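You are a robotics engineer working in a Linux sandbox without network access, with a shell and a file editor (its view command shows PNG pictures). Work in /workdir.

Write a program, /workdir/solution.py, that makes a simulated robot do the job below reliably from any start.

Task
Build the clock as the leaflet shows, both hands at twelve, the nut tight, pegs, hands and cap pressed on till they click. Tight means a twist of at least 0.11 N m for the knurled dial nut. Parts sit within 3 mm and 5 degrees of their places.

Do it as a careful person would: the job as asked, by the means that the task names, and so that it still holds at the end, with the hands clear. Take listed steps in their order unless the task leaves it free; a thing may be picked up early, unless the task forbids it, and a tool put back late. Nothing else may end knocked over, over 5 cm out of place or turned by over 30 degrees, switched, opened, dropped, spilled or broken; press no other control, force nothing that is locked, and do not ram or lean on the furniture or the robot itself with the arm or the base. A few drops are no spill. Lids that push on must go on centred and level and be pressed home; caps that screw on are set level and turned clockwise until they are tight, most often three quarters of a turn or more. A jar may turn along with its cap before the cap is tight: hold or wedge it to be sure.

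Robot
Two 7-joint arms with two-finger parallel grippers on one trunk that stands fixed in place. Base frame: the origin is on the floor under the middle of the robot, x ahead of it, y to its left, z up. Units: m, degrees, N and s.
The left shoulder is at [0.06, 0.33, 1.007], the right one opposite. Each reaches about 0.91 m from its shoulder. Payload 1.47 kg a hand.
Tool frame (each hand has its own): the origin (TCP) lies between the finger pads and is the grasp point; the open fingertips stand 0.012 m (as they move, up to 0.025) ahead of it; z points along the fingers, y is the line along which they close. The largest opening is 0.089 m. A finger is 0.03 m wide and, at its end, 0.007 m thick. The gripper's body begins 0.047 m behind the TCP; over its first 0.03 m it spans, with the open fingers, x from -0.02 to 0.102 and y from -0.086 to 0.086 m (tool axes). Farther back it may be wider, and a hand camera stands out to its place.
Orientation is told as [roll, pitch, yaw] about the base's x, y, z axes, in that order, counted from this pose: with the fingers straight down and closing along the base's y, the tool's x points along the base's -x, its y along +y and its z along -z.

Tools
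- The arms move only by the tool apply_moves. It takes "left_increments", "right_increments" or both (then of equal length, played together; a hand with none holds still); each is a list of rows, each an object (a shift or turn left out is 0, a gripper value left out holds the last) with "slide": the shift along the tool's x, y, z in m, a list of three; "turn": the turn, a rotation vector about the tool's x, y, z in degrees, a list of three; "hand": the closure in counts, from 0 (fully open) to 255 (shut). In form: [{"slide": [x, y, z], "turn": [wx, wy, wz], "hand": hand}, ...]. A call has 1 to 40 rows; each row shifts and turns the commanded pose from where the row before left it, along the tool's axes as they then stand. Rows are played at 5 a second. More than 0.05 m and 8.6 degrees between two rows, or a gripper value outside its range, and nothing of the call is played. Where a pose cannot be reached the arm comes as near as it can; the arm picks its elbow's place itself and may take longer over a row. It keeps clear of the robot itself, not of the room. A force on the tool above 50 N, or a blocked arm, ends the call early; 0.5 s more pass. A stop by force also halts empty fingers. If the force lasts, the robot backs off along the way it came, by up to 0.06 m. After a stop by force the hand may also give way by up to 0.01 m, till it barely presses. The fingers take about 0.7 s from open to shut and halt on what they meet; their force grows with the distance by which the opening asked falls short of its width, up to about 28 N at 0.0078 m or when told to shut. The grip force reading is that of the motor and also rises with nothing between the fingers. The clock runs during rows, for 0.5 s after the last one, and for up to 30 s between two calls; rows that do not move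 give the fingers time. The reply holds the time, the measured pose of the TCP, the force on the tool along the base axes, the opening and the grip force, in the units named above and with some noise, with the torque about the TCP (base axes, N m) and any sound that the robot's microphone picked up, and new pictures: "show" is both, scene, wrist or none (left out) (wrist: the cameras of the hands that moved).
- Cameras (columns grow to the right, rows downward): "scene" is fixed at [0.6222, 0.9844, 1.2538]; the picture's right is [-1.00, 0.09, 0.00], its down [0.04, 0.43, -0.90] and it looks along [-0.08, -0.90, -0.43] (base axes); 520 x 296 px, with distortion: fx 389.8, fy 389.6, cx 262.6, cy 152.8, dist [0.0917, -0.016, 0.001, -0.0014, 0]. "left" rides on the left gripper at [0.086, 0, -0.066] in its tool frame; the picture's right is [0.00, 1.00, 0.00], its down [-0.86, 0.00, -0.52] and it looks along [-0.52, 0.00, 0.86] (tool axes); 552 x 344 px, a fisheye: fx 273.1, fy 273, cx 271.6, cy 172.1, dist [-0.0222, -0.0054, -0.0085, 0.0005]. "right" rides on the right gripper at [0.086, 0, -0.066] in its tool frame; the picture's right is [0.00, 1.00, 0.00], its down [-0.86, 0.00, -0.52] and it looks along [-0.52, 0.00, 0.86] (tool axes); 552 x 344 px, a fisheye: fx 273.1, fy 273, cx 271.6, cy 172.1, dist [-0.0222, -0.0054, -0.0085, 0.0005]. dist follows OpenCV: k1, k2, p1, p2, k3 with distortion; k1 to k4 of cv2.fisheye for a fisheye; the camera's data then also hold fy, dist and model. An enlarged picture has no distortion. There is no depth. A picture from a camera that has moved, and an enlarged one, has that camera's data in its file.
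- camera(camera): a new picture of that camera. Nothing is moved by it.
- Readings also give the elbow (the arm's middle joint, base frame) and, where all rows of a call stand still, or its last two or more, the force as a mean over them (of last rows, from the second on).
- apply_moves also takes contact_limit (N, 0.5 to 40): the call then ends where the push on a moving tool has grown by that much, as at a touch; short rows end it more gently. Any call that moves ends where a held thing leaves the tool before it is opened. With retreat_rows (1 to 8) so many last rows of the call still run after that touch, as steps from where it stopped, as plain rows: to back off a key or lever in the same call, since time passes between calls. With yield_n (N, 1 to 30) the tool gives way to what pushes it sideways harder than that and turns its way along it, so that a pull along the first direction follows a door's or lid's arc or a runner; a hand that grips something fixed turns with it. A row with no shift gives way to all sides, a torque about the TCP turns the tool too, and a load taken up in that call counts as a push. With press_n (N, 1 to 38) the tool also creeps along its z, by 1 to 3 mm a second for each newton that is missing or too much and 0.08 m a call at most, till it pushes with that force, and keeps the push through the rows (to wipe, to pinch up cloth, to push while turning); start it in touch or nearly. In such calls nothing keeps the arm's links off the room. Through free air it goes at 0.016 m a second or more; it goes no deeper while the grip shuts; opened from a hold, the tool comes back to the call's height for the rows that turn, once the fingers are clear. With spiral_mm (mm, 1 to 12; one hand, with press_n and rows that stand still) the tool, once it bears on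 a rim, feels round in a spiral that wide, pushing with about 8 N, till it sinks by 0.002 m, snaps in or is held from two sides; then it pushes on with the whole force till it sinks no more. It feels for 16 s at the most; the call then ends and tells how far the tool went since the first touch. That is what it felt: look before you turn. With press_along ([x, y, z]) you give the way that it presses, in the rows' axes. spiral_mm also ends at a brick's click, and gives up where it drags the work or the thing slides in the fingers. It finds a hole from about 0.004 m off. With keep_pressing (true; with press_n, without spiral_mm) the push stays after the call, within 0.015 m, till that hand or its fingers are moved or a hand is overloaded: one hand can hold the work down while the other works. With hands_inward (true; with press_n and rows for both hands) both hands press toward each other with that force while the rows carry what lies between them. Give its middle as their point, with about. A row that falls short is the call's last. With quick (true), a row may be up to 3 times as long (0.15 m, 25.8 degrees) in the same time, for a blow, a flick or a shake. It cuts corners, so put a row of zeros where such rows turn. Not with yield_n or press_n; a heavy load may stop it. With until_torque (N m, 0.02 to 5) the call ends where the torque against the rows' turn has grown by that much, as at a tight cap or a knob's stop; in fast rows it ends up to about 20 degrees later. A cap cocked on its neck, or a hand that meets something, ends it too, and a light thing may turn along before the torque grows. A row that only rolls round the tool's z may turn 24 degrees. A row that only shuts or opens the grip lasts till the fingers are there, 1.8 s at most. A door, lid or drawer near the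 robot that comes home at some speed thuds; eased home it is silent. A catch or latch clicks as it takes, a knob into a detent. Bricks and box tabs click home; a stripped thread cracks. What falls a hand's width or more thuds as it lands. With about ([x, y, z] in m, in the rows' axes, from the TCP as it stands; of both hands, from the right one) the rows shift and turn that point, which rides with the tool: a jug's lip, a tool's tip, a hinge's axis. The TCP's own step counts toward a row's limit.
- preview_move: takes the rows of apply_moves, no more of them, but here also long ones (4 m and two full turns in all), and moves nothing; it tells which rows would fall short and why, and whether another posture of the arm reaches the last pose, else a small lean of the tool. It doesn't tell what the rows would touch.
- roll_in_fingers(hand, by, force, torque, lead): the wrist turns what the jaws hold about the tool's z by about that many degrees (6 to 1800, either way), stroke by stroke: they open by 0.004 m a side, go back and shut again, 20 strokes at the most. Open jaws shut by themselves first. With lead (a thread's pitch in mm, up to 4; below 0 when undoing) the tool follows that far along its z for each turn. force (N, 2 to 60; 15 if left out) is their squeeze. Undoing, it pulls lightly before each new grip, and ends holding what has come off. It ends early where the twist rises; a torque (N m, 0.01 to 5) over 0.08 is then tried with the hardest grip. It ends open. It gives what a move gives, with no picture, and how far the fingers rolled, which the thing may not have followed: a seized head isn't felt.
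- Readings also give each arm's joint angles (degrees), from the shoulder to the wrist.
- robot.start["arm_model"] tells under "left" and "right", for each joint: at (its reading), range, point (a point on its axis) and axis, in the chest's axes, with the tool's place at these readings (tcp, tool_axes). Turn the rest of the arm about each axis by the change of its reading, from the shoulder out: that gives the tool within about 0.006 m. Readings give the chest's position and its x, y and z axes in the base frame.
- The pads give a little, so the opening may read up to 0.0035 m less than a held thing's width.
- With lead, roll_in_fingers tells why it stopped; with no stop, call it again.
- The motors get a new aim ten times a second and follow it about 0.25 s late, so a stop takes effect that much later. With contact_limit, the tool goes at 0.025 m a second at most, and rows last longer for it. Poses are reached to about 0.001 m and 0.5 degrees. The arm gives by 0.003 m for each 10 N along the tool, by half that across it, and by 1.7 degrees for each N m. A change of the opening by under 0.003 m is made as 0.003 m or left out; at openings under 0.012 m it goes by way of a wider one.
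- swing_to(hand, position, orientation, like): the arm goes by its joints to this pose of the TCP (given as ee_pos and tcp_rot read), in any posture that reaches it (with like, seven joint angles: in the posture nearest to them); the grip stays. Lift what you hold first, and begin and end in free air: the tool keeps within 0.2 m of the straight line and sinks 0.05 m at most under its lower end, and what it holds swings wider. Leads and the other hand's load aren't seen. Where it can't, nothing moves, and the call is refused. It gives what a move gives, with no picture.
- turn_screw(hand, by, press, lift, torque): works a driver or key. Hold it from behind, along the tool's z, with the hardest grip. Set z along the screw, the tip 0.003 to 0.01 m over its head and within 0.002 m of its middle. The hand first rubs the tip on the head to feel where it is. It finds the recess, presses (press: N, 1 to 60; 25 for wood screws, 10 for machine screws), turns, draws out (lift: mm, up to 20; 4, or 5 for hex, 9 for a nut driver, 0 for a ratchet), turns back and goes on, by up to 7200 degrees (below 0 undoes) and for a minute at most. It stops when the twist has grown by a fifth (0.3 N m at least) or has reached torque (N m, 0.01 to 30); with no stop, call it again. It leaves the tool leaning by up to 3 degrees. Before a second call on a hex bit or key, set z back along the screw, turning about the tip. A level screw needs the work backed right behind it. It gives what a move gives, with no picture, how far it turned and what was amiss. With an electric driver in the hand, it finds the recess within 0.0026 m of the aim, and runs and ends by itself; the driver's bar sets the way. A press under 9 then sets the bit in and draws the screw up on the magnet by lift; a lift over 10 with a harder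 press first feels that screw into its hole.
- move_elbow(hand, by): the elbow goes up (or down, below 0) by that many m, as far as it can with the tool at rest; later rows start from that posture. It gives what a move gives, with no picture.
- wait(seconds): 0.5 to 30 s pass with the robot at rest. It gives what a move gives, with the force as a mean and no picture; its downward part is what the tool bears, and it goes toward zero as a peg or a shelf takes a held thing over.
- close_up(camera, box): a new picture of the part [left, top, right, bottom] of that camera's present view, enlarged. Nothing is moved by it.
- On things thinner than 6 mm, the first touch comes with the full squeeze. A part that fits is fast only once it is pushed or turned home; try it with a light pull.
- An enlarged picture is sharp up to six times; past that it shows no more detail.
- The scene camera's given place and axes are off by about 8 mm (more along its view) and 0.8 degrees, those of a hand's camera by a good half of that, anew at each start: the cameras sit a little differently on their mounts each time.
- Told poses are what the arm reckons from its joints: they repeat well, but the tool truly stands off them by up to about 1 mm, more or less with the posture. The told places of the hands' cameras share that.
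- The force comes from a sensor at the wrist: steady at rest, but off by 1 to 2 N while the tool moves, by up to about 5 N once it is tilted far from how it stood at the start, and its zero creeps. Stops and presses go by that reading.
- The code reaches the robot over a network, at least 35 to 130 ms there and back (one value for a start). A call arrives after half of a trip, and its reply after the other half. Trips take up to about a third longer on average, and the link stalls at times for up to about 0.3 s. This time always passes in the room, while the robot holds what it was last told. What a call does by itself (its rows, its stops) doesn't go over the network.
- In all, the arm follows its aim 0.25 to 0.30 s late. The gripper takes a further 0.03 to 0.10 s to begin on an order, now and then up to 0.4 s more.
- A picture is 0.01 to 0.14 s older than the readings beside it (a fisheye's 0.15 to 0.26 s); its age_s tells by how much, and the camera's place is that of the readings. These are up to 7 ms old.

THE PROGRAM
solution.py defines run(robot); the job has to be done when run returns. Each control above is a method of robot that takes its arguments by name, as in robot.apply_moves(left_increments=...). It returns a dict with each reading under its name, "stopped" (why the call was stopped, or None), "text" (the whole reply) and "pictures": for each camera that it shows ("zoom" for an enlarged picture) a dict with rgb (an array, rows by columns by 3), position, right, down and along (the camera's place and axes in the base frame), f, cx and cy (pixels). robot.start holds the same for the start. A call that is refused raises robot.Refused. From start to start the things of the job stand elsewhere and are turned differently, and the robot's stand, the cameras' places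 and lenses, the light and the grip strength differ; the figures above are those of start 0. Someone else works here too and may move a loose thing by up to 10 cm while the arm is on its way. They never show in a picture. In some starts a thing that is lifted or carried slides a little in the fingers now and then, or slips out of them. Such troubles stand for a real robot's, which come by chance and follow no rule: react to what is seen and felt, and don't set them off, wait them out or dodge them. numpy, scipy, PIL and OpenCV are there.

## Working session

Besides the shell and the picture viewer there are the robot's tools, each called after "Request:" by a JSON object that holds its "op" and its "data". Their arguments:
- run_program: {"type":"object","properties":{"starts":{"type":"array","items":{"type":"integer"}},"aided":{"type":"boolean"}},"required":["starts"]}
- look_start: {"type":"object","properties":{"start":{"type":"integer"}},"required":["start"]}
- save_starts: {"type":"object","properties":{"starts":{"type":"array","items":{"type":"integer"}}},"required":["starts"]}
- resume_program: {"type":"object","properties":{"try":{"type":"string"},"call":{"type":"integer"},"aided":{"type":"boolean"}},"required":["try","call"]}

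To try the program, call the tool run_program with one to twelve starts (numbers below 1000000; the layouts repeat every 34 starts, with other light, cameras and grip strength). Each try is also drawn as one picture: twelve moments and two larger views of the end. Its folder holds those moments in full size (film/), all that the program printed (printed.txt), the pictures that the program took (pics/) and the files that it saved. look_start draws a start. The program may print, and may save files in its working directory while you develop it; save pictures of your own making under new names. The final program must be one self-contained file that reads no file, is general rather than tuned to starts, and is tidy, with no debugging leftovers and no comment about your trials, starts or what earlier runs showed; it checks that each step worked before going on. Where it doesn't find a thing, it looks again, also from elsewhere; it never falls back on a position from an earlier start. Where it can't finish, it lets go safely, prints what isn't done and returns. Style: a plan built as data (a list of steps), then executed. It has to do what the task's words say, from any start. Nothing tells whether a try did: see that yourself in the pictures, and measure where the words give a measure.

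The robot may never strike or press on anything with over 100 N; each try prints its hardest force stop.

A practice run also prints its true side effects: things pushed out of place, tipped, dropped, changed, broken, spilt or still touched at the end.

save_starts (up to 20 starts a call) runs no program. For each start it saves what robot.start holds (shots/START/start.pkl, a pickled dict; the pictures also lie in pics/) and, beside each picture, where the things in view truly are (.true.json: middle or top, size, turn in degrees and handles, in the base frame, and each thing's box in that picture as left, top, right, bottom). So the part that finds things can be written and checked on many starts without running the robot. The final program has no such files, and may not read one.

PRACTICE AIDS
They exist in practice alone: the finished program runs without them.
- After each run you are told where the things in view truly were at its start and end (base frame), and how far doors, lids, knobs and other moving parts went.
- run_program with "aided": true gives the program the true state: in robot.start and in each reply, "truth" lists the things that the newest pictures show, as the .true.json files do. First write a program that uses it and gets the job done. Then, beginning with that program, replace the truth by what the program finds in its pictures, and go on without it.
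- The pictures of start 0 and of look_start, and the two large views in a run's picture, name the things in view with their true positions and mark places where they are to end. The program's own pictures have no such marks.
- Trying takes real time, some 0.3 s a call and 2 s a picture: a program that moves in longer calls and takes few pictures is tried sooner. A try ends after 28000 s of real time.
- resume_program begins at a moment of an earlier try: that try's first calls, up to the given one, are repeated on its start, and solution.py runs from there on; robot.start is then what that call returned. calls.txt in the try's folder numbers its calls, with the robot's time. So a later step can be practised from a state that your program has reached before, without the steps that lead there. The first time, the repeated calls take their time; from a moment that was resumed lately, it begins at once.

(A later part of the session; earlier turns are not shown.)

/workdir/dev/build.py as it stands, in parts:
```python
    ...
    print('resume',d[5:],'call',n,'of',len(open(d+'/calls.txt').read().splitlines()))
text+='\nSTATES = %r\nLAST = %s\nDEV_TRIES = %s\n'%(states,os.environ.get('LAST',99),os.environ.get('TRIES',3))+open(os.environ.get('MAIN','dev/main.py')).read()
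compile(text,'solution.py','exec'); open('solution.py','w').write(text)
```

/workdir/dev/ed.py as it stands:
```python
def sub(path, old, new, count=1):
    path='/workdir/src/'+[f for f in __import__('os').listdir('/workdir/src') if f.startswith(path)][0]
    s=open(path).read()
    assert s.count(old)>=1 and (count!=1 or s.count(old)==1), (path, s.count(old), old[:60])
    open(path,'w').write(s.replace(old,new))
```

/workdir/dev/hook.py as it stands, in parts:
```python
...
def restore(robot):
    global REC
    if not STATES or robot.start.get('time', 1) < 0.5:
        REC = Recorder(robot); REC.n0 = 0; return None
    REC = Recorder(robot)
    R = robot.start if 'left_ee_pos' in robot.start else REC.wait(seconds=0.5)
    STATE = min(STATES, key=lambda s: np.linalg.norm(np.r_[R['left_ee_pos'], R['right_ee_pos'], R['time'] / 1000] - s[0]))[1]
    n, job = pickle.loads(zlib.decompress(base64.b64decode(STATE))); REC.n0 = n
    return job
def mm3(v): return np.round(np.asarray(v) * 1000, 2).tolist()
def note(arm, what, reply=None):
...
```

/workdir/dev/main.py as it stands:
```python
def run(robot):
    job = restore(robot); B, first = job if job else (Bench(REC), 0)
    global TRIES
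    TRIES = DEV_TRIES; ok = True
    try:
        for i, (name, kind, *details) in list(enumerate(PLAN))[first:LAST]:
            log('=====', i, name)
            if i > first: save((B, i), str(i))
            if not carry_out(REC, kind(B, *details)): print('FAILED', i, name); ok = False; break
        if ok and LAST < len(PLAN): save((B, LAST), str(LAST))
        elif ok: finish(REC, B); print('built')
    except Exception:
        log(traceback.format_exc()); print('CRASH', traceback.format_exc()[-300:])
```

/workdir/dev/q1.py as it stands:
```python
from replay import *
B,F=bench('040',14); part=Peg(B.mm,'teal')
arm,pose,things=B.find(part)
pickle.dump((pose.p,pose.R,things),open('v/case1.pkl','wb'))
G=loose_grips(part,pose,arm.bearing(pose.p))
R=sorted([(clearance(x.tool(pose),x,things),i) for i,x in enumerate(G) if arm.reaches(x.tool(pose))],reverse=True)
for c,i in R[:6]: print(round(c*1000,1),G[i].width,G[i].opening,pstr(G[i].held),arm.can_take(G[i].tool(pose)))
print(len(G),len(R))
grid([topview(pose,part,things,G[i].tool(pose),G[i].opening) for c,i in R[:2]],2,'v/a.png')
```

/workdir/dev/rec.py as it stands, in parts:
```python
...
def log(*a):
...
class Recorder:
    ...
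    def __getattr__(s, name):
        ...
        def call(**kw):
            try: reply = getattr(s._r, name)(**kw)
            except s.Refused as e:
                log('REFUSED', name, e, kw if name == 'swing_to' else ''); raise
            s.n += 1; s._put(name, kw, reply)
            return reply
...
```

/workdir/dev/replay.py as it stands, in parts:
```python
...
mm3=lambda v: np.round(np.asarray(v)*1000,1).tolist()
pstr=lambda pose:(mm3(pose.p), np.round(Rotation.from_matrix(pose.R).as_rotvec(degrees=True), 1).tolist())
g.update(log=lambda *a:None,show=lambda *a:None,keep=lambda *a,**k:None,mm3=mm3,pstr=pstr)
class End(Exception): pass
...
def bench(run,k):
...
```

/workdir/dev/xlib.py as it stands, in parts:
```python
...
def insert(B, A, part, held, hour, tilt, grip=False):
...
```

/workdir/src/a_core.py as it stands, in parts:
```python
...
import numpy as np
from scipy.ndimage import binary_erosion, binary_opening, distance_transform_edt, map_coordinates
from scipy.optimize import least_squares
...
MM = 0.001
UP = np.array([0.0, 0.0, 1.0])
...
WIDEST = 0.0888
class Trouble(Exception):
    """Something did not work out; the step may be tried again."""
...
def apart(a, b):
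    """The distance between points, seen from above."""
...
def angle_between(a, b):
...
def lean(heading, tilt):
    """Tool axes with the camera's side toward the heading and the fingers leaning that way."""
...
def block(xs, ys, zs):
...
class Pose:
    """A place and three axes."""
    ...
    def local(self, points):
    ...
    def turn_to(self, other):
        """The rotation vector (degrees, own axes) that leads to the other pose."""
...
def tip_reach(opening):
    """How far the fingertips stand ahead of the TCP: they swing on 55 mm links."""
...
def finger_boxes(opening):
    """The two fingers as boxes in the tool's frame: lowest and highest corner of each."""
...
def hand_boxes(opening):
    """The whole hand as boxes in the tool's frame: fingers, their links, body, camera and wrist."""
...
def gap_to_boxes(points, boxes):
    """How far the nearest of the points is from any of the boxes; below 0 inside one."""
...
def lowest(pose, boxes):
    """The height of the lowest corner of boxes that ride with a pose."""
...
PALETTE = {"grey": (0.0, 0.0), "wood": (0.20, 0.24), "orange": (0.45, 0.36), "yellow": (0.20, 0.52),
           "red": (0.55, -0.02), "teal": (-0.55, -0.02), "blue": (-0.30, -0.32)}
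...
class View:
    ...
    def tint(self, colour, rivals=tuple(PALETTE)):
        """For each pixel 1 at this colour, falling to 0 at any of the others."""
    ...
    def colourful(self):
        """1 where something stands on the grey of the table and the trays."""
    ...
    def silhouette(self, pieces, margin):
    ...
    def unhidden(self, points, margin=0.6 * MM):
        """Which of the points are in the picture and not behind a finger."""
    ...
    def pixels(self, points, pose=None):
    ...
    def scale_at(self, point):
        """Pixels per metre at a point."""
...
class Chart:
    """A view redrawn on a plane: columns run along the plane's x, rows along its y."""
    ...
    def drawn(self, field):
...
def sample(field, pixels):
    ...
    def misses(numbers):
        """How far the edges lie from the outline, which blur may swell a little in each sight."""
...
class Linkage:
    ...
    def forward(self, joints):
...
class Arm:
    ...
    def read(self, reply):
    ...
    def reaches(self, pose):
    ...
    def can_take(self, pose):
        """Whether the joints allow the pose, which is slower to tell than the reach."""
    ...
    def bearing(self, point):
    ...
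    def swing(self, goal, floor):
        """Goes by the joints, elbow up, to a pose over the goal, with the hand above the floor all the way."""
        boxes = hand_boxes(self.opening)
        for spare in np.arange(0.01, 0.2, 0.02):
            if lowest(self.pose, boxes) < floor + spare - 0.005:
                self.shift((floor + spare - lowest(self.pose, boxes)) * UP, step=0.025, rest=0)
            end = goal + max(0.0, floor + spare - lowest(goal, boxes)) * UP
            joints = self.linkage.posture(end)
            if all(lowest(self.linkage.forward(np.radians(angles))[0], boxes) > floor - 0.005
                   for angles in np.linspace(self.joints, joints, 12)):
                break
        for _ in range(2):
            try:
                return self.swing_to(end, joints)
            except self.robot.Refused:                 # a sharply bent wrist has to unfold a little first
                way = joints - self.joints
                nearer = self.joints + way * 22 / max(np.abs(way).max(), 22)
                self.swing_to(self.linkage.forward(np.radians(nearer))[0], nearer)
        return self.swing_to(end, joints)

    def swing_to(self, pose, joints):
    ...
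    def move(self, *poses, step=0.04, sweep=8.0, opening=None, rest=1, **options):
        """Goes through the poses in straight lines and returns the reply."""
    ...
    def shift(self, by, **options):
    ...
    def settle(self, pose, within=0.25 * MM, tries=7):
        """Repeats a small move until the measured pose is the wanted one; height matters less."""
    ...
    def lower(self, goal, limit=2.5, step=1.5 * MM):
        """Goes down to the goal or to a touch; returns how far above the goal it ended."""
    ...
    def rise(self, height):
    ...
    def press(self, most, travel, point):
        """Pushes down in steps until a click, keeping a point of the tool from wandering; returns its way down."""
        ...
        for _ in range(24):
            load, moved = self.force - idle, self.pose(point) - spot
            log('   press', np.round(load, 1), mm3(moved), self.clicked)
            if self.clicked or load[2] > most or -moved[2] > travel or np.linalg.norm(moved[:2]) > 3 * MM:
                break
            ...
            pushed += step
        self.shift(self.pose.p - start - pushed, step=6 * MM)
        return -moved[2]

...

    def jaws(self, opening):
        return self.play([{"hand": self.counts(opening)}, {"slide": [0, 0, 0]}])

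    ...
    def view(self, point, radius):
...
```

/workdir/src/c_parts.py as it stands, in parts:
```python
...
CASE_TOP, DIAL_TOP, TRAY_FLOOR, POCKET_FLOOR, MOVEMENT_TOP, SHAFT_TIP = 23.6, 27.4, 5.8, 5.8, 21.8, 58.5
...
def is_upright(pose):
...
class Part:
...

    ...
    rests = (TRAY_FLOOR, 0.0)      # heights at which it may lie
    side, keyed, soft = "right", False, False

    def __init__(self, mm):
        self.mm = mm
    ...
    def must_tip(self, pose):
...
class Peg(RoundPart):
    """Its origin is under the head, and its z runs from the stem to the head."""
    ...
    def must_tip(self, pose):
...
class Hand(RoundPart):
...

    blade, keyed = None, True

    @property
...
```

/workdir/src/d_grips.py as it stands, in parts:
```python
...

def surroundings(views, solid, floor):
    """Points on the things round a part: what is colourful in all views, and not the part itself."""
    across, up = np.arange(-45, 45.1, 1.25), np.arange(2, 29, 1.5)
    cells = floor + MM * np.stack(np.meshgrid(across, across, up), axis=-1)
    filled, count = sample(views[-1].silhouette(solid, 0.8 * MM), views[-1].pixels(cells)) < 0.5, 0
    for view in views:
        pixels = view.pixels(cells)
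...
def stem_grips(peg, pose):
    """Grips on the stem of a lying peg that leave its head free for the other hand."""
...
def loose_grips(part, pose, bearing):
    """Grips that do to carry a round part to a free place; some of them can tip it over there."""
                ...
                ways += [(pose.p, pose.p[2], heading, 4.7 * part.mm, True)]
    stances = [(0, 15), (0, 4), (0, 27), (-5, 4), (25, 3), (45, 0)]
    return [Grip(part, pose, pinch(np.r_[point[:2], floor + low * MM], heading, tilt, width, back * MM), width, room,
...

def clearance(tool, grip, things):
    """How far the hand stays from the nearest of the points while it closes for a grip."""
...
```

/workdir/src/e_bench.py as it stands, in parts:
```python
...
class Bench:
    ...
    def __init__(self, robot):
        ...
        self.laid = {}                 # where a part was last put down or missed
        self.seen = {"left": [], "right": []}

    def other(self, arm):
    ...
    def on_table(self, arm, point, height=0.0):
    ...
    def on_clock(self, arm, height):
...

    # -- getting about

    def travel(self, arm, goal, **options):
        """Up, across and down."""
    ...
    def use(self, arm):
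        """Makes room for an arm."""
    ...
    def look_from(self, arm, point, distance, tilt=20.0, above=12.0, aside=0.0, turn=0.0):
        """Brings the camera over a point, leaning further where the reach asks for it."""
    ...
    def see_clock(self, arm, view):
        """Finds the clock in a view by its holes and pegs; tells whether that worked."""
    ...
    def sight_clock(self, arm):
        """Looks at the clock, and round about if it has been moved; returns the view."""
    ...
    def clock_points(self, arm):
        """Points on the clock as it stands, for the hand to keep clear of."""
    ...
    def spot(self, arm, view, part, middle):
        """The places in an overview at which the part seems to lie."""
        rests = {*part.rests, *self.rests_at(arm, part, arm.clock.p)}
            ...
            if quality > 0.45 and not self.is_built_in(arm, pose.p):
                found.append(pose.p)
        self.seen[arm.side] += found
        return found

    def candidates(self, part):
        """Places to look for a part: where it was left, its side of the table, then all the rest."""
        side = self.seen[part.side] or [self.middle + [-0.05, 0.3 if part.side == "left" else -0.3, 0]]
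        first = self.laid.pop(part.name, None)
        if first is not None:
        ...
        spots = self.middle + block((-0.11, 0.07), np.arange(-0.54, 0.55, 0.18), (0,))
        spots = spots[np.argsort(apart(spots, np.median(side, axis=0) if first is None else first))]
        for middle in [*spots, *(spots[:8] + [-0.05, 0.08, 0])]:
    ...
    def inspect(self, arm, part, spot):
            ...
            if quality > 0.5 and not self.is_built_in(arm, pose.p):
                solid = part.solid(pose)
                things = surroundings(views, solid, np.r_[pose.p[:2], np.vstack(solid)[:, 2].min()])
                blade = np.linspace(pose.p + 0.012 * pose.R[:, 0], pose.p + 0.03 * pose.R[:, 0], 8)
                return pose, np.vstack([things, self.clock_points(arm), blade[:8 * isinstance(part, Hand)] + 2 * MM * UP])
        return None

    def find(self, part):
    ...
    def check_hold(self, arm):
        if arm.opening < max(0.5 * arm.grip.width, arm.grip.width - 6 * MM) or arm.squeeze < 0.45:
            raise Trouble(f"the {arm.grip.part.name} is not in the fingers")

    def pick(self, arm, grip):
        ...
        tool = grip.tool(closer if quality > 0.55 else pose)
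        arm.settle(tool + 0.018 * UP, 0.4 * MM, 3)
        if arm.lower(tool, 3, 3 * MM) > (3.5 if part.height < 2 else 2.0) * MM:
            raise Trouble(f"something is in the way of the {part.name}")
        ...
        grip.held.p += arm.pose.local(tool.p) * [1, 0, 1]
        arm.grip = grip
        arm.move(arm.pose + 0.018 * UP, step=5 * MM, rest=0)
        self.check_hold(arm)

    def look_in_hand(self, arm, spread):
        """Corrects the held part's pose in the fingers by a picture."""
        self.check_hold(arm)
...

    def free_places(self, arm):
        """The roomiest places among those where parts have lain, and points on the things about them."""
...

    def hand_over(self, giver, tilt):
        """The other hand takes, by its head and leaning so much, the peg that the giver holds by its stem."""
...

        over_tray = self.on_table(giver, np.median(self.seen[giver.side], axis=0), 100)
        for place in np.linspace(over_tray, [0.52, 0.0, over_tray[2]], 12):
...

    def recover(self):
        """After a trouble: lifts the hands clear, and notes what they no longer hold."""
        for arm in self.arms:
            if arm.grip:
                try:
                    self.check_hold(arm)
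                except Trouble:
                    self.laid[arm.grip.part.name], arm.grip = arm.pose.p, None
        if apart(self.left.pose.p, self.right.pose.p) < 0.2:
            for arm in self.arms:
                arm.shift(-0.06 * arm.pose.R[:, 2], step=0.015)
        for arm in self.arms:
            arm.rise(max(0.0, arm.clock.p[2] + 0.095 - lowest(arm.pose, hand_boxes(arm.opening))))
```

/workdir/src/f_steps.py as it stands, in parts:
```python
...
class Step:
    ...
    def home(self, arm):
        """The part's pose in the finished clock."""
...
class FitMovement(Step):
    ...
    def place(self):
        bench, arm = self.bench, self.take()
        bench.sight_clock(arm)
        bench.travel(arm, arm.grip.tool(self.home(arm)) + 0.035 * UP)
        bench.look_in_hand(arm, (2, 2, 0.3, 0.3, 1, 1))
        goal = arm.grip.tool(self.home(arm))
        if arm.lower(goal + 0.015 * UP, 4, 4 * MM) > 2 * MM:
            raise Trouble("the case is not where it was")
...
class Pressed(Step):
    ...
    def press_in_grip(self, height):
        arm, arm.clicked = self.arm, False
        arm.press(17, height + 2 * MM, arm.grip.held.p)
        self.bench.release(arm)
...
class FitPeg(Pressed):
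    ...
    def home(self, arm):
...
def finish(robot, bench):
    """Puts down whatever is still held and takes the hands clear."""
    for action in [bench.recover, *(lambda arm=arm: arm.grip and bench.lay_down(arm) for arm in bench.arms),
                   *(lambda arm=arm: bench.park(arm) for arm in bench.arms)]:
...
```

```bash
cd /workdir && python - <<'E'
import sys; sys.path.insert(0,'dev')
from ed import sub
sub('a','''        for _ in range(2):
            try:
                return self.swing_to(end, joints)
            except self.robot.Refused:                 # a sharply bent wrist has to unfold a little first
                way = joints - self.joints
                nearer = self.joints + way * 22 / max(np.abs(way).max(), 22)
                self.swing_to(self.linkage.forward(np.radians(nearer))[0], nearer)
        return self.swing_to(end, joints)
''','''        stride = 160
        for _ in range(10):
            strides = np.ceil(np.abs(joints - self.joints).max() / stride)
            try:
                if strides <= 1:
                    return self.swing_to(end, joints)
                nearer = self.joints + (joints - self.joints) / strides
                self.swing_to(self.linkage.forward(np.radians(nearer))[0], nearer)
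                stride = 160
            except self.robot.Refused:                 # a sharply bent wrist has to unfold a little first
                stride = 25
        raise Trouble(f"the {self.side} arm finds no way")
''')
sub('a','''            log('   press', np.round(load, 1), mm3(moved), self.clicked)
''','''            trace(round(load[2]), round(-1000 * moved[2], 1))
''')
sub('a','''        self.shift(self.pose.p - start - pushed, step=6 * MM)
''','''        log('press', traced(), mm3(moved), self.clicked)
        self.shift(self.pose.p - start - pushed, step=6 * MM)
''')
sub('d','''def surroundings(views, solid, floor):
    """Points on the things round a part: what is colourful in all views, and not the part itself."""
    across, up = np.arange(-45, 45.1, 1.25), np.arange(2, 29, 1.5)
    cells = floor + MM * np.stack(np.meshgrid(across, across, up), axis=-1)
    filled, count = sample(views[-1].silhouette(solid, 0.8 * MM), views[-1].pixels(cells)) < 0.5, 0
''','''def ceiling(view, scale):
    """How high above the table what each pixel shows may reach: a tray's rim, a socket, or anything else."""
    size = int(10 * MM * scale) | 1
    broad = cv2.morphologyEx(binary_fill_holes(view.colourful()).astype(np.uint8), cv2.MORPH_OPEN,
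                             cv2.getStructuringElement(cv2.MORPH_ELLIPSE, (size, size)))
    painted = np.max([view.tint(colour) for colour in PALETTE if colour not in ("grey", "wood")], axis=0) > 0.4
    return np.where(painted, 60.0, TRAY_FLOOR + np.where(broad, Peg.socket, 5.5))


def surroundings(views, part, pose, table):
    """Points on the things round a part: what is colourful in all views, the last of them from above."""
    solid, top, count = part.solid(pose), views[-1], 0
    floor = np.r_[pose.p[:2], np.vstack(solid)[:, 2].min()]
    across, up = np.arange(-45, 45.1, 1.25), np.arange(1, 29, 1.0)
    cells = floor + MM * np.stack(np.meshgrid(across, across, up), axis=-1)
    filled = sample(top.silhouette(solid, 0.8 * MM), top.pixels(cells)) < 0.5
    filled &= cells[..., 2] < table + part.mm * sample(ceiling(top, top.scale_at(floor)), top.pixels(cells))
''')
sub('a','from scipy.ndimage import binary_erosion, binary_opening,','from scipy.ndimage import binary_erosion, binary_fill_holes, binary_opening,')
sub('d','stances = [(0, 15), (0, 4), (0, 27), (-5, 4), (25, 3), (45, 0)]','stances = [(0, 15), (0, 4), (0, 27), (-5, 4), (13, 2.5), (27, 2), (45, 0)]')
sub('e','''                solid = part.solid(pose)
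                things = surroundings(views, solid, np.r_[pose.p[:2], np.vstack(solid)[:, 2].min()])
                blade = np.linspace(pose.p + 0.012 * pose.R[:, 0], pose.p + 0.03 * pose.R[:, 0], 8)
                return pose, np.vstack([things, self.clock_points(arm), blade[:8 * isinstance(part, Hand)] + 2 * MM * UP])
''','''                return pose, np.vstack([surroundings(views, part, pose, arm.clock.p[2]),
                                        self.clock_points(arm), pose(part.spared * self.mm)])
''')
sub('c','''    side, keyed, soft = "right", False, False
''','''    spared = np.zeros((0, 3))      # points of it that the fingers keep off
    side, keyed, soft = "right", False, False
''')
sub('c','''    blade, keyed = None, True
''','''    blade, keyed, spared = None, True, block(range(12, 31, 3), (0,), (2,))
''')
sub('f','arm.press(17, height','arm.press(26, height')
p='/workdir/dev/hook.py'; s=open(p).read()
s+='''_TR = []
def trace(*a): _TR.append(':'.join(str(float(x)).rstrip('0').rstrip('.') for x in a))
def traced():
    s = ' '.join(_TR); _TR.clear(); return s
'''
s=s.replace("np.round(np.asarray(v) * 1000, 2)","(np.round(np.asarray(v) * 1000, 1) + 0.0)")
open(p,'w').write(s)
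p='/workdir/dev/rec.py'; s=open(p).read()
s=s.replace("log('REFUSED', name, e, kw if name == 'swing_to' else ''); raise","log('REFUSED', name, e); raise")
open(p,'w').write(s)
E
sed -i 's/g.update(log=lambda \*a:None,/g.update(trace=lambda *a:None,traced=lambda:"",log=lambda *a:None,/' dev/replay.py; time python dev/q1.py
```

```text
4.2 0.013142845117246078 0.017642845117246078 ([-7.2, 0.0, 25.6], [140.3, -0.0, -112.7]) True
4.2 0.013142845117246078 0.02214284511724608 ([-7.2, 0.0, 25.6], [140.3, -0.0, -112.7]) True
3.0 0.013142845117246078 0.02214284511724608 ([-6.7, 0.0, 23.4], [140.3, -0.0, -112.7]) True
2.9 0.013142845117246078 0.017642845117246078 ([-6.7, 0.0, 23.4], [140.3, -0.0, -112.7]) True
1.8 0.013142845117246078 0.017642845117246078 ([-8.1, 0.0, 27.3], [153.0, -0.0, -94.8]) True
1.8 0.013142845117246078 0.02214284511724608 ([-8.1, 0.0, 27.3], [153.0, -0.0, -94.8]) True
152 152
real	0m17.872s
user	0m17.332s
sys	0m0.227s
```

View /workdir/v/a.png

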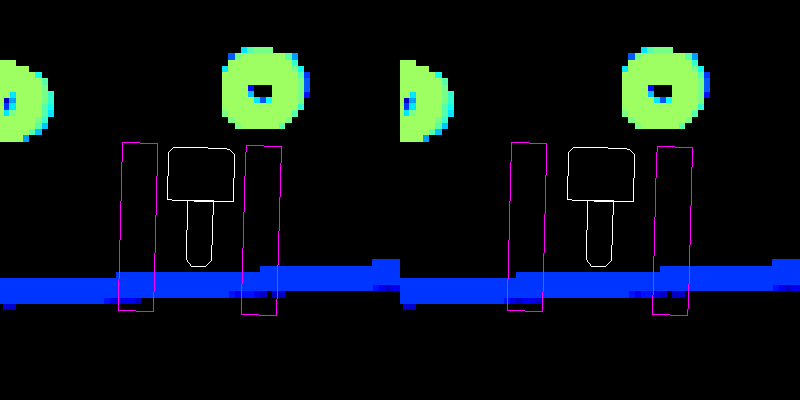

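```bash
cd /workdir && python - <<'E'
import sys,re; sys.path.insert(0,'dev')
from ed import sub
p='src/e_bench.py'; s=open(p).read()
a=s.index('    def free_places(self, arm):'); b=s.index('    def hand_over(self, giver, tilt):')
s=s[:a]+'''    def free_room(self, arm):
        """A chart of the place where this arm's parts have lain, and the distance to the nearest thing in it."""
        middle = self.on_table(arm, self.tray(arm.side), TRAY_FLOOR)
        self.look_from(self.use(arm), middle, 0.3, 16, 15)
        view = arm.view(middle, 0.15)
        chart = Chart(view, Pose(middle + 4 * MM * UP), 0.15, MM)
        points = chart.points(np.stack(np.meshgrid(*[np.arange(len(chart.rgb))] * 2), axis=-1))
        taken = binary_opening(chart.drawn(view.colourful()) > 0.5, np.ones((2, 2)))
        free = ~taken & view.unhidden(points) & (apart(points, arm.clock.p) > 0.115)
        return chart, distance_transform_edt(free) * chart.pitch

    def lay_down(self, arm, chart, room, tip=0.0):
        """Puts what the arm holds on the roomiest place, tipped by so many degrees."""
        grip, part, options = arm.grip, arm.grip.part, []
        tool = grip.tool(grip.source)
        tilt = np.degrees(np.arctan2(tool.R[2, 0], -tool.R[2, 2])) + tip
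        shifts = MM * block(range(-40, 81, 4), range(-80, 81, 4), (0,))
        places = self.on_table(arm, chart.plane.p, TRAY_FLOOR) + shifts
        for turn in range(-90, 91, 10):
            pose = Pose(R=lean(arm.bearing(chart.plane.p) + turn, tilt) @ grip.held.R)
            pose = pose + -np.vstack(part.solid(pose))[:, 2].min() * UP
            lying = isinstance(part, Peg) and abs(pose.R[2, 2]) < 0.7
            prints = np.vstack([footprint(each, pose) for each in [grip] + (stem_grips(part, pose)[:1] if lying else [])])
            gaps = sample(room, chart.cells(places[:, None] + prints)).min(axis=1)
            askew = angle_between(pose.R[:, 0], arm.clock.R[:, 0]) / 10 if part.keyed else abs(turn) / 60
            worths = np.minimum(gaps / MM, 10) - 25 * np.linalg.norm(shifts, axis=1) - askew
            options += [(worths[best], pose + places[best]) for best in np.argsort(-worths)[:200:4]]
        for worth, pose in sorted(options, key=lambda option: -option[0]):
            if arm.reaches(grip.tool(pose) + [0.008, 0, -0.008]) and apart(pose.p, arm.shoulder) < 0.7:
                self.travel(arm, grip.tool(pose) + 0.03 * UP, rest=1)
                self.check_hold(arm)
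                arm.lower(grip.tool(pose) + -0.009 * UP, step=2.5 * MM)
                log('laid', mm3(pose.p), 'worth %.1f' % worth, mm3(arm.pose.p - grip.tool(pose).p))
                self.laid[part.name] = pose.p
                return self.release(arm)
        raise Trouble(f"there is no free place for the {part.name}")

    def release(self, arm, room=7 * MM):
        arm.grip = None
        arm.jaws(min(arm.opening + room, WIDEST))
        arm.rise(0.045)

    def choose(self, arm, grips, things, least):
        """The best of the grips; those that have failed once count less, and after that not at all."""
        for grip in grips:
            tool = grip.tool(grip.source)
            grip.cost += sum(apart(miss.p, tool.p) < 6 * MM and np.linalg.norm(miss.turn_to(tool)) < 8
                             for miss in self.misses) ** 4
        return best_grip(arm, [grip for grip in grips if grip.cost < 16], things, least)

    def relocate(self, arm, part, pose, things):
        """Carries a part to a free place, and tips it there if it lies on a wrong face."""
        grips = lambda: loose_grips(part, pose, arm.bearing(pose.p))
        tipping = self.choose(arm, [grip for grip in grips() if grip.tips and part.must_tip(pose)], things, 0)
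        grip = tipping or self.choose(arm, grips(), things, -3 * MM)
        if grip is None:
            self.misses.append(pose)
            raise Trouble(f"the {part.name} cannot be gripped")
        log('relocate', 'tips' if tipping else '', 'gap %.1f' % (1000 * clearance(grip, things)))
        room = self.free_room(arm)
        self.pick(arm, grip)
        self.lay_down(arm, *room, 60 if tipping else 0)

    def take(self, part, ready_grips):
        """Picks a part up by one of the grips that ready_grips(arm, pose) lists; returns the arm."""
        for arm in self.arms:
            if arm.grip and arm.grip.ready:
                return self.use(arm)
            if arm.grip:
                self.lay_down(arm, *self.free_room(arm))
        for _ in range(5):
            arm, pose, things = self.find(part)
            grip = self.choose(arm, ready_grips(arm, pose), things, 0.5 * MM)
            if grip:
                grip.ready = True
                self.pick(arm, grip)
                return arm
            self.relocate(arm, part, pose, things)
        raise Trouble(f"the {part.name} does not come to lie so that it can be taken")

'''+s[b:]
a=s.index('    def recover(self):')
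s=s[:a]+'''    def recover(self):
        """After a trouble: notes what the hands no longer hold, and lifts them clear."""
        for arm in self.arms:
            arm.shift(np.zeros(3))
            if arm.grip and not arm.holds():
                self.laid[arm.grip.part.name], arm.grip = arm.pose.p, None
            if not arm.grip and arm.squeeze > 5:
                arm.jaws(min(arm.opening + 7 * MM, WIDEST))
        if apart(self.left.pose.p, self.right.pose.p) < 0.15:
            for arm in self.arms:
                arm.shift(-0.06 * arm.pose.R[:, 2], step=0.015)
        for arm in self.arms:
            arm.rise(max(0.0, arm.clock.p[2] + 0.095 - lowest(arm.pose, finger_boxes(arm.opening))))
'''
open(p,'w').write(s)
sub('e','''        if arm.opening < max(0.5 * arm.grip.width, arm.grip.width - 6 * MM) or arm.squeeze < 0.45:
''','''        if not arm.holds():
''')
sub('a','''    def jaws(self, opening):''','''    def holds(self):
        """Whether the fingers still squeeze something of the gripped part's width."""
        width = self.grip.width
        return self.squeeze > 0.45 and max(0.5 * width, width - 6 * MM) < self.opening < width + 3 * MM

    def jaws(self, opening):''')
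sub('e','''        arm.settle(tool + 0.018 * UP, 0.4 * MM, 3)
''','''        self.misses.append(tool)
        arm.settle(tool + 0.018 * UP, 0.4 * MM, 3)
''')
sub('e','''        arm.grip = grip
        arm.move(arm.pose + 0.018 * UP, step=5 * MM, rest=0)
        self.check_hold(arm)
''','''        arm.grip = grip
        self.check_hold(arm)
        arm.move(arm.pose + 0.018 * UP, step=5 * MM, rest=0)
        self.check_hold(arm)
        self.misses.pop()
''')
sub('e','''        self.seen = {"left": [], "right": []}
''','''        self.misses = []               # the tool's poses at grips that failed
        self.seen = {"left": [], "right": []}
''')
sub('e','''    # -- getting about
''','''    def tray(self, side):
        """The middle of the parts that were seen on one side."""
        return np.median(self.seen[side] or [self.middle + [-0.05, 0.3 if side == "left" else -0.3, 0]], axis=0)

    # -- getting about
''')
sub('e','''        side = self.seen[part.side] or [self.middle + [-0.05, 0.3 if part.side == "left" else -0.3, 0]]
''','')
sub('e','np.median(side, axis=0) if first is None','self.tray(part.side) if first is None')
sub('e','np.median(self.seen[giver.side], axis=0)','self.tray(giver.side)')
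sub('e','''                found.append(pose.p)
        self.seen[arm.side] += found
        return found
''','''                found.append((sum(apart(miss.p, pose.p) < 0.025 for miss in self.misses),
                              quality < 0.8, not is_upright(pose), len(found), pose.p))
        spots = [entry[-1] for entry in sorted(found)]
        self.seen[arm.side] += [spot for spot in spots if all(apart(spot, old) > 0.015 for old in self.seen[arm.side])]
        return spots
''')
sub('e','''"""The places in an overview at which the part seems to lie."""''','''"""The places in an overview at which the part seems to lie, the most promising first."""''')
p='src/d_grips.py'; s=open(p).read()
a=s.index('def clearance(')
s=s[:a]+'''def footprint(grip, pose):
    """Points of a part and of the fingertips that open round it."""
    fingers = block(np.linspace(-16, 16, 7) * MM, np.outer((-1, 1), grip.opening / 2 + np.array([0, 8 * MM])).ravel(),
                    (tip_reach(grip.opening), tip_reach(grip.opening) - 12 * MM))
    return np.vstack([grip.tool(pose)(fingers), np.vstack(grip.part.solid(pose))[::5]])


def clearance(grip, things):
    """How far the hand stays from the nearest of the points while it closes for a grip."""
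    tool = grip.tool(grip.source)
    boxes = np.vstack([hand_boxes(grip.opening), finger_boxes(grip.width + 2 * MM)])
    low = np.array([lowest(tool, box[None]) for box in boxes]) < things[:, 2].max(initial=0) + 5 * MM
    return gap_to_boxes(tool.local(things), boxes[low])


def best_grip(arm, grips, things, least):
    """The grip within reach that keeps best clear of the things, if by the least gap; else None."""
    best, most = None, -np.inf
    for grip in sorted(grips, key=lambda grip: grip.cost):
        if 2.0 - grip.cost <= most:
            break
        if arm.reaches(grip.tool(grip.source)):
            gap = clearance(grip, things)
            worth = min(gap / MM, 2.0) - grip.cost
            if gap >= least and worth > most and arm.can_take(grip.tool(grip.source)):
                best, most = grip, worth
    return best
'''
open(p,'w').write(s)
sub('f','''        arm.press(26, height + 2 * MM, arm.grip.held.p)
''','''        point, arm.grip = arm.grip.held.p, None
        arm.press(26, height + 2 * MM, point)
''')
sub('f','''        bench.sight_clock(arm)
        bench.travel(arm, arm.grip.tool(self.home(arm)) + 0.035 * UP)
        bench.look_in_hand(arm, (2, 2, 0.3, 0.3, 1, 1))
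        goal = arm.grip.tool(self.home(arm))
''','''        bench.travel(arm, arm.grip.tool(self.home(arm)) + 0.06 * UP)
        if not bench.see_clock(arm, arm.view(bench.on_clock(arm, CASE_TOP).p, 0.11)):
            raise Trouble("the case is not where it was")
        bench.look_in_hand(arm, (2, 2, 0.3, 0.3, 1, 1))
        goal = arm.grip.tool(self.home(arm))
        bench.travel(arm, goal + 0.035 * UP, rest=0)
''')
sub('f','arm.grip and bench.lay_down(arm) for','arm.grip and bench.lay_down(arm, *bench.free_room(arm)) for')
p='dev/main.py'; s=open(p).read()
s=s.replace("            log('====='","            if i in SKIP: continue\n            log('====='")
open(p,'w').write(s)
p='dev/build.py'; s=open(p).read()
s=s.replace("text+='\\nSTATES","text+='\\nSKIP = %s'%os.environ.get('SKIP','()')+'\\nSTATES")
open(p,'w').write(s)
E
grep -n "misses" dev/hook.py; python - <<'E'
p='/workdir/dev/hook.py'; s=open(p).read()
s=s.replace("    return job\n","    job[0].__dict__.setdefault('misses', [])\n    return job\n")
open(p,'w').write(s)
E
SKIP="range(5,17)" TRIES=2 python dev/build.py
```

```text
(no output)
```

Request:
{"op": "run_program", "data": {"starts": [0,1,2,3,4,5]}}

```text
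start 0: the program ran to its end; ended at 1083 s after 752 calls; force stops 0; side effects: none; picture: runs/041_start0/film.png
truly, at the start (base frame, m): clock case middle [0.693, 0.034, 0.76], turned -89.0 degrees; clock movement middle [0.548, 0.281, 0.776], turned -90.0 degrees; printed clock dial middle [0.684, 0.358, 0.785], turned -90.0 degrees; rubber washer middle [0.537, 0.366, 0.759], turned -90.0 degrees; brass washer middle [0.537, 0.438, 0.759], turned -90.0 degrees; teal hour peg middle [0.505, -0.272, 0.75], turned -152.0 degrees; teal hour peg middle [0.547, -0.298, 0.76], turned -145.0 degrees; orange hour peg middle [0.627, -0.226, 0.762], turned -87.0 degrees; teal hour peg middle [0.588, -0.113, 0.756], turned -77.0 degrees; orange hour peg middle [0.693, -0.076, 0.75], turned -32.0 degrees; teal hour peg middle [0.603, -0.165, 0.756], turned -175.0 degrees; teal hour peg middle [0.63, -0.273, 0.762], turned -87.0 degrees; orange hour peg middle [0.645, -0.324, 0.756], turned -108.0 degrees; orange hour peg middle [0.573, -0.181, 0.762], turned -87.0 degrees; knurled dial nut middle [0.774, -0.379, 0.748], turned 60.0 degrees; short hour hand middle [0.754, -0.129, 0.753], turned -87.0 degrees
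truly, at the end (base frame, m): clock case middle [0.694, 0.033, 0.76], turned -89.0 degrees; clock movement middle [0.681, 0.032, 0.777], turned -89.0 degrees; printed clock dial middle [0.675, 0.032, 0.77], turned -89.0 degrees; rubber washer middle [0.676, 0.032, 0.767], turned -111.0 degrees; brass washer middle [0.675, 0.032, 0.772], turned -141.0 degrees; teal hour peg middle [0.505, -0.272, 0.75], turned -152.0 degrees; teal hour peg middle [0.547, -0.298, 0.761], turned -145.0 degrees; orange hour peg middle [0.628, -0.226, 0.762], turned -87.0 degrees; teal hour peg middle [0.623, -0.131, 0.762], turned -87.0 degrees; teal hour peg middle [0.588, -0.113, 0.756], turned -77.0 degrees; orange hour peg middle [0.652, -0.18, 0.756], turned 6.0 degrees; teal hour peg middle [0.603, -0.165, 0.756], turned -175.0 degrees; teal hour peg middle [0.63, -0.273, 0.762], turned -87.0 degrees; orange hour peg middle [0.646, -0.324, 0.756], turned -108.0 degrees; teal hour peg middle [0.692, -0.162, 0.756], turned 34.0 degrees; teal hour peg middle [0.68, -0.223, 0.762], turned -87.0 degrees
built

start 1: the program ran to its end; ended at 896 s after 629 calls; force stops 0; side effects: none; picture: runs/041_start1/film.png
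truly, at the start (base frame, m): clock case middle [0.644, -0.043, 0.757], turned -79.0 degrees; clock movement middle [0.49, 0.237, 0.773], turned -89.0 degrees; printed clock dial middle [0.625, 0.315, 0.782], turned -89.0 degrees; rubber washer middle [0.478, 0.322, 0.757], turned -89.0 degrees; brass washer middle [0.476, 0.393, 0.756], turned -89.0 degrees; teal hour peg middle [0.552, -0.304, 0.753], turned -37.0 degrees; teal hour peg middle [0.582, -0.394, 0.753], turned 147.0 degrees; orange hour peg middle [0.61, -0.311, 0.753], turned 50.0 degrees; teal hour peg middle [0.609, -0.209, 0.76], turned -83.0 degrees; teal hour peg middle [0.56, -0.16, 0.748], turned 130.0 degrees; orange hour peg middle [0.667, -0.152, 0.748], turned 39.0 degrees; teal hour peg middle [0.615, -0.256, 0.76], turned -83.0 degrees; teal hour peg middle [0.626, -0.406, 0.753], turned -97.0 degrees; orange hour peg middle [0.728, -0.349, 0.753], turned 3.0 degrees; teal hour peg middle [0.641, -0.244, 0.753], turned -12.0 degrees; teal hour peg middle [0.705, -0.307, 0.753], turned 117.0 degrees
truly, at the end (base frame, m): clock case middle [0.643, -0.043, 0.757], turned -79.0 degrees; clock movement middle [0.631, -0.046, 0.775], turned -79.0 degrees; printed clock dial middle [0.624, -0.047, 0.767], turned -79.0 degrees; rubber washer middle [0.625, -0.047, 0.764], turned -61.0 degrees; brass washer middle [0.624, -0.047, 0.77], turned -91.0 degrees; teal hour peg middle [0.552, -0.304, 0.753], turned -37.0 degrees; teal hour peg middle [0.582, -0.394, 0.753], turned 147.0 degrees; orange hour peg middle [0.61, -0.311, 0.753], turned 50.0 degrees; teal hour peg middle [0.609, -0.209, 0.76], turned -83.0 degrees; teal hour peg middle [0.56, -0.16, 0.748], turned 130.0 degrees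; orange hour peg middle [0.667, -0.152, 0.748], turned 39.0 degrees; teal hour peg middle [0.615, -0.256, 0.76], turned -83.0 degrees; teal hour peg middle [0.626, -0.406, 0.753], turned -97.0 degrees; orange hour peg middle [0.728, -0.349, 0.753], turned 3.0 degrees; teal hour peg middle [0.641, -0.244, 0.753], turned -12.0 degrees; teal hour peg middle [0.705, -0.307, 0.753], turned 117.0 degrees
built

start 2: the program ran to its end; ended at 1054 s after 745 calls; force stops 0; side effects: none; picture: runs/041_start2/film.png
truly, at the start (base frame, m): clock case middle [0.649, 0.151, 0.761], turned -83.0 degrees; clock movement middle [0.489, 0.358, 0.778], turned -85.0 degrees; printed clock dial middle [0.629, 0.455, 0.788], turned -85.0 degrees; rubber washer middle [0.469, 0.45, 0.76], turned -85.0 degrees; brass washer middle [0.462, 0.527, 0.76], turned -85.0 degrees; teal hour peg middle [0.572, -0.168, 0.756], turned 84.0 degrees; teal hour peg middle [0.54, -0.227, 0.756], turned 20.0 degrees; orange hour peg middle [0.605, -0.151, 0.763], turned -83.0 degrees; teal hour peg middle [0.581, -0.026, 0.756], turned -44.0 degrees; teal hour peg middle [0.481, 0.007, 0.75], turned 163.0 degrees; orange hour peg middle [0.649, -0.007, 0.757], turned -26.0 degrees; teal hour peg middle [0.593, -0.089, 0.756], turned -31.0 degrees; teal hour peg middle [0.62, -0.23, 0.756], turned -21.0 degrees; orange hour peg middle [0.668, -0.223, 0.756], turned -29.0 degrees; teal hour peg middle [0.655, -0.093, 0.763], turned -83.0 degrees; teal hour peg middle [0.645, -0.152, 0.756], turned -14.0 degrees
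truly, at the end (base frame, m): clock case middle [0.649, 0.15, 0.761], turned -83.0 degrees; clock movement middle [0.635, 0.148, 0.779], turned -83.0 degrees; printed clock dial middle [0.628, 0.147, 0.771], turned -83.0 degrees; rubber washer middle [0.629, 0.147, 0.768], turned -60.0 degrees; brass washer middle [0.628, 0.148, 0.774], turned -127.0 degrees; teal hour peg middle [0.572, -0.168, 0.756], turned 84.0 degrees; teal hour peg middle [0.54, -0.227, 0.756], turned 20.0 degrees; orange hour peg middle [0.605, -0.151, 0.763], turned -83.0 degrees; teal hour peg middle [0.581, -0.026, 0.756], turned -44.0 degrees; teal hour peg middle [0.481, 0.007, 0.75], turned 163.0 degrees; orange hour peg middle [0.649, -0.007, 0.757], turned -25.0 degrees; teal hour peg middle [0.593, -0.089, 0.756], turned -31.0 degrees; teal hour peg middle [0.62, -0.23, 0.756], turned -21.0 degrees; orange hour peg middle [0.668, -0.223, 0.756], turned -29.0 degrees; teal hour peg middle [0.655, -0.093, 0.763], turned -83.0 degrees; teal hour peg middle [0.645, -0.152, 0.756], turned -14.0 degrees
built

start 3: the program ran to its end; ended at 1257 s after 874 calls; force stops 0; side effects: none; picture: runs/041_start3/film.png
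truly, at the start (base frame, m): clock case middle [0.73, -0.094, 0.766], turned -98.0 degrees; clock movement middle [0.661, 0.161, 0.782], turned -92.0 degrees; printed clock dial middle [0.801, 0.232, 0.791], turned -92.0 degrees; rubber washer middle [0.653, 0.247, 0.765], turned -92.0 degrees; brass washer middle [0.656, 0.318, 0.765], turned -92.0 degrees; teal hour peg middle [0.553, -0.354, 0.768], turned -95.0 degrees; teal hour peg middle [0.56, -0.417, 0.761], turned -159.0 degrees; orange hour peg middle [0.605, -0.359, 0.768], turned -95.0 degrees; teal hour peg middle [0.638, -0.258, 0.761], turned 49.0 degrees; teal hour peg middle [0.597, -0.236, 0.762], turned -43.0 degrees; orange hour peg middle [0.687, -0.273, 0.761], turned 9.0 degrees; teal hour peg middle [0.609, -0.311, 0.768], turned -95.0 degrees; teal hour peg middle [0.628, -0.393, 0.761], turned -58.0 degrees; orange hour peg middle [0.698, -0.435, 0.761], turned 22.0 degrees; teal hour peg middle [0.661, -0.316, 0.768], turned -95.0 degrees; teal hour peg middle [0.657, -0.364, 0.768], turned -95.0 degrees
truly, at the end (base frame, m): clock case middle [0.729, -0.094, 0.766], turned -99.0 degrees; clock movement middle [0.716, -0.093, 0.783], turned -98.0 degrees; printed clock dial middle [0.71, -0.092, 0.775], turned -98.0 degrees; rubber washer middle [0.71, -0.092, 0.772], turned -115.0 degrees; brass washer middle [0.71, -0.092, 0.778], turned -123.0 degrees; teal hour peg middle [0.553, -0.354, 0.768], turned -95.0 degrees; teal hour peg middle [0.56, -0.417, 0.762], turned -159.0 degrees; orange hour peg middle [0.605, -0.359, 0.768], turned -95.0 degrees; teal hour peg middle [0.638, -0.258, 0.762], turned 49.0 degrees; teal hour peg middle [0.597, -0.236, 0.762], turned -43.0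 degrees; orange hour peg middle [0.647, 0.066, 0.756], turned -153.0 degrees; teal hour peg middle [0.609, -0.311, 0.768], turned -95.0 degrees; teal hour peg middle [0.628, -0.393, 0.762], turned -58.0 degrees; orange hour peg middle [0.699, -0.435, 0.762], turned 22.0 degrees; teal hour peg middle [0.661, -0.316, 0.768], turned -95.0 degrees; teal hour peg middle [0.657, -0.364, 0.768], turned -95.0 degrees
  trouble: the rubber washer is not in the fingers
  trouble: the part does not sit in its place
built

start 4: the program ran to its end; ended at 232 s after 189 calls; force stops 0; side effects: none; picture: runs/041_start4/film.png
truly, at the start (base frame, m): clock case middle [0.75, -0.084, 0.765], turned -95.0 degrees; clock movement middle [0.644, 0.166, 0.782], turned -90.0 degrees; printed clock dial middle [0.787, 0.247, 0.791], turned -90.0 degrees; rubber washer middle [0.632, 0.256, 0.764], turned -90.0 degrees; brass washer middle [0.632, 0.331, 0.764], turned -90.0 degrees; teal hour peg middle [0.582, -0.356, 0.768], turned -95.0 degrees; teal hour peg middle [0.582, -0.384, 0.761], turned -22.0 degrees; orange hour peg middle [0.632, -0.337, 0.761], turned -74.0 degrees; teal hour peg middle [0.631, -0.208, 0.755], turned 9.0 degrees; teal hour peg middle [0.573, -0.188, 0.755], turned -51.0 degrees; orange hour peg middle [0.677, -0.259, 0.761], turned -33.0 degrees; teal hour peg middle [0.665, -0.285, 0.761], turned -39.0 degrees; teal hour peg middle [0.609, -0.399, 0.761], turned -73.0 degrees; orange hour peg middle [0.681, -0.431, 0.761], turned 10.0 degrees; teal hour peg middle [0.718, -0.302, 0.761], turned -104.0 degrees; teal hour peg middle [0.691, -0.365, 0.768], turned -95.0 degrees
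truly, at the end (base frame, m): clock case middle [0.75, -0.084, 0.765], turned -95.0 degrees; clock movement middle [0.737, -0.083, 0.783], turned -95.0 degrees; printed clock dial middle [0.787, 0.247, 0.791], turned -90.0 degrees; rubber washer middle [0.731, -0.082, 0.772], turned -98.0 degrees; brass washer middle [0.632, 0.331, 0.764], turned -90.0 degrees; teal hour peg middle [0.582, -0.356, 0.768], turned -95.0 degrees; teal hour peg middle [0.582, -0.384, 0.761], turned -22.0 degrees; orange hour peg middle [0.632, -0.337, 0.761], turned -74.0 degrees; teal hour peg middle [0.631, -0.208, 0.755], turned 9.0 degrees; teal hour peg middle [0.573, -0.188, 0.755], turned -51.0 degrees; orange hour peg middle [0.677, -0.259, 0.761], turned -33.0 degrees; teal hour peg middle [0.665, -0.285, 0.761], turned -39.0 degrees; teal hour peg middle [0.609, -0.399, 0.761], turned -73.0 degrees; orange hour peg middle [0.681, -0.431, 0.761], turned 10.0 degrees; teal hour peg middle [0.718, -0.302, 0.761], turned -104.0 degrees; teal hour peg middle [0.691, -0.365, 0.768], turned -95.0 degrees
  trouble: the left arm finds no way
  trouble: the left arm finds no way
FAILED 4 put the dial on

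start 5: the program ran to its end; ended at 1066 s after 749 calls; force stops 0; side effects: none; picture: runs/041_start5/film.png
truly, at the start (base frame, m): clock case middle [0.66, -0.092, 0.76], turned -91.0 degrees; clock movement middle [0.58, 0.184, 0.777], turned -90.0 degrees; printed clock dial middle [0.723, 0.264, 0.786], turned -90.0 degrees; rubber washer middle [0.569, 0.274, 0.759], turned -90.0 degrees; brass washer middle [0.568, 0.348, 0.759], turned -90.0 degrees; teal hour peg middle [0.481, -0.321, 0.75], turned 129.0 degrees; teal hour peg middle [0.552, -0.377, 0.763], turned -91.0 degrees; orange hour peg middle [0.608, -0.329, 0.763], turned -91.0 degrees; teal hour peg middle [0.61, -0.23, 0.763], turned -91.0 degrees; teal hour peg middle [0.547, -0.196, 0.757], turned -69.0 degrees; orange hour peg middle [0.665, -0.231, 0.763], turned -91.0 degrees; teal hour peg middle [0.609, -0.279, 0.763], turned -91.0 degrees; teal hour peg middle [0.582, -0.37, 0.756], turned -159.0 degrees; orange hour peg middle [0.633, -0.36, 0.756], turned 19.0 degrees; teal hour peg middle [0.642, -0.29, 0.756], turned -35.0 degrees; teal hour peg middle [0.662, -0.33, 0.763], turned -91.0 degrees
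truly, at the end (base frame, m): clock case middle [0.66, -0.091, 0.76], turned -92.0 degrees; clock movement middle [0.647, -0.091, 0.778], turned -92.0 degrees; printed clock dial middle [0.64, -0.091, 0.77], turned -91.0 degrees; rubber washer middle [0.641, -0.091, 0.767], turned -102.0 degrees; brass washer middle [0.64, -0.09, 0.773], turned -131.0 degrees; teal hour peg middle [0.481, -0.321, 0.75], turned 129.0 degrees; teal hour peg middle [0.552, -0.377, 0.763], turned -91.0 degrees; orange hour peg middle [0.608, -0.329, 0.763], turned -91.0 degrees; teal hour peg middle [0.61, -0.23, 0.763], turned -91.0 degrees; teal hour peg middle [0.547, -0.196, 0.757], turned -70.0 degrees; orange hour peg middle [0.665, -0.231, 0.763], turned -91.0 degrees; teal hour peg middle [0.609, -0.279, 0.763], turned -91.0 degrees; teal hour peg middle [0.582, -0.372, 0.756], turned -91.0 degrees; orange hour peg middle [0.634, -0.358, 0.756], turned 47.0 degrees; teal hour peg middle [0.643, -0.292, 0.756], turned -61.0 degrees; teal hour peg middle [0.662, -0.33, 0.763], turned -91.0 degrees
built
```

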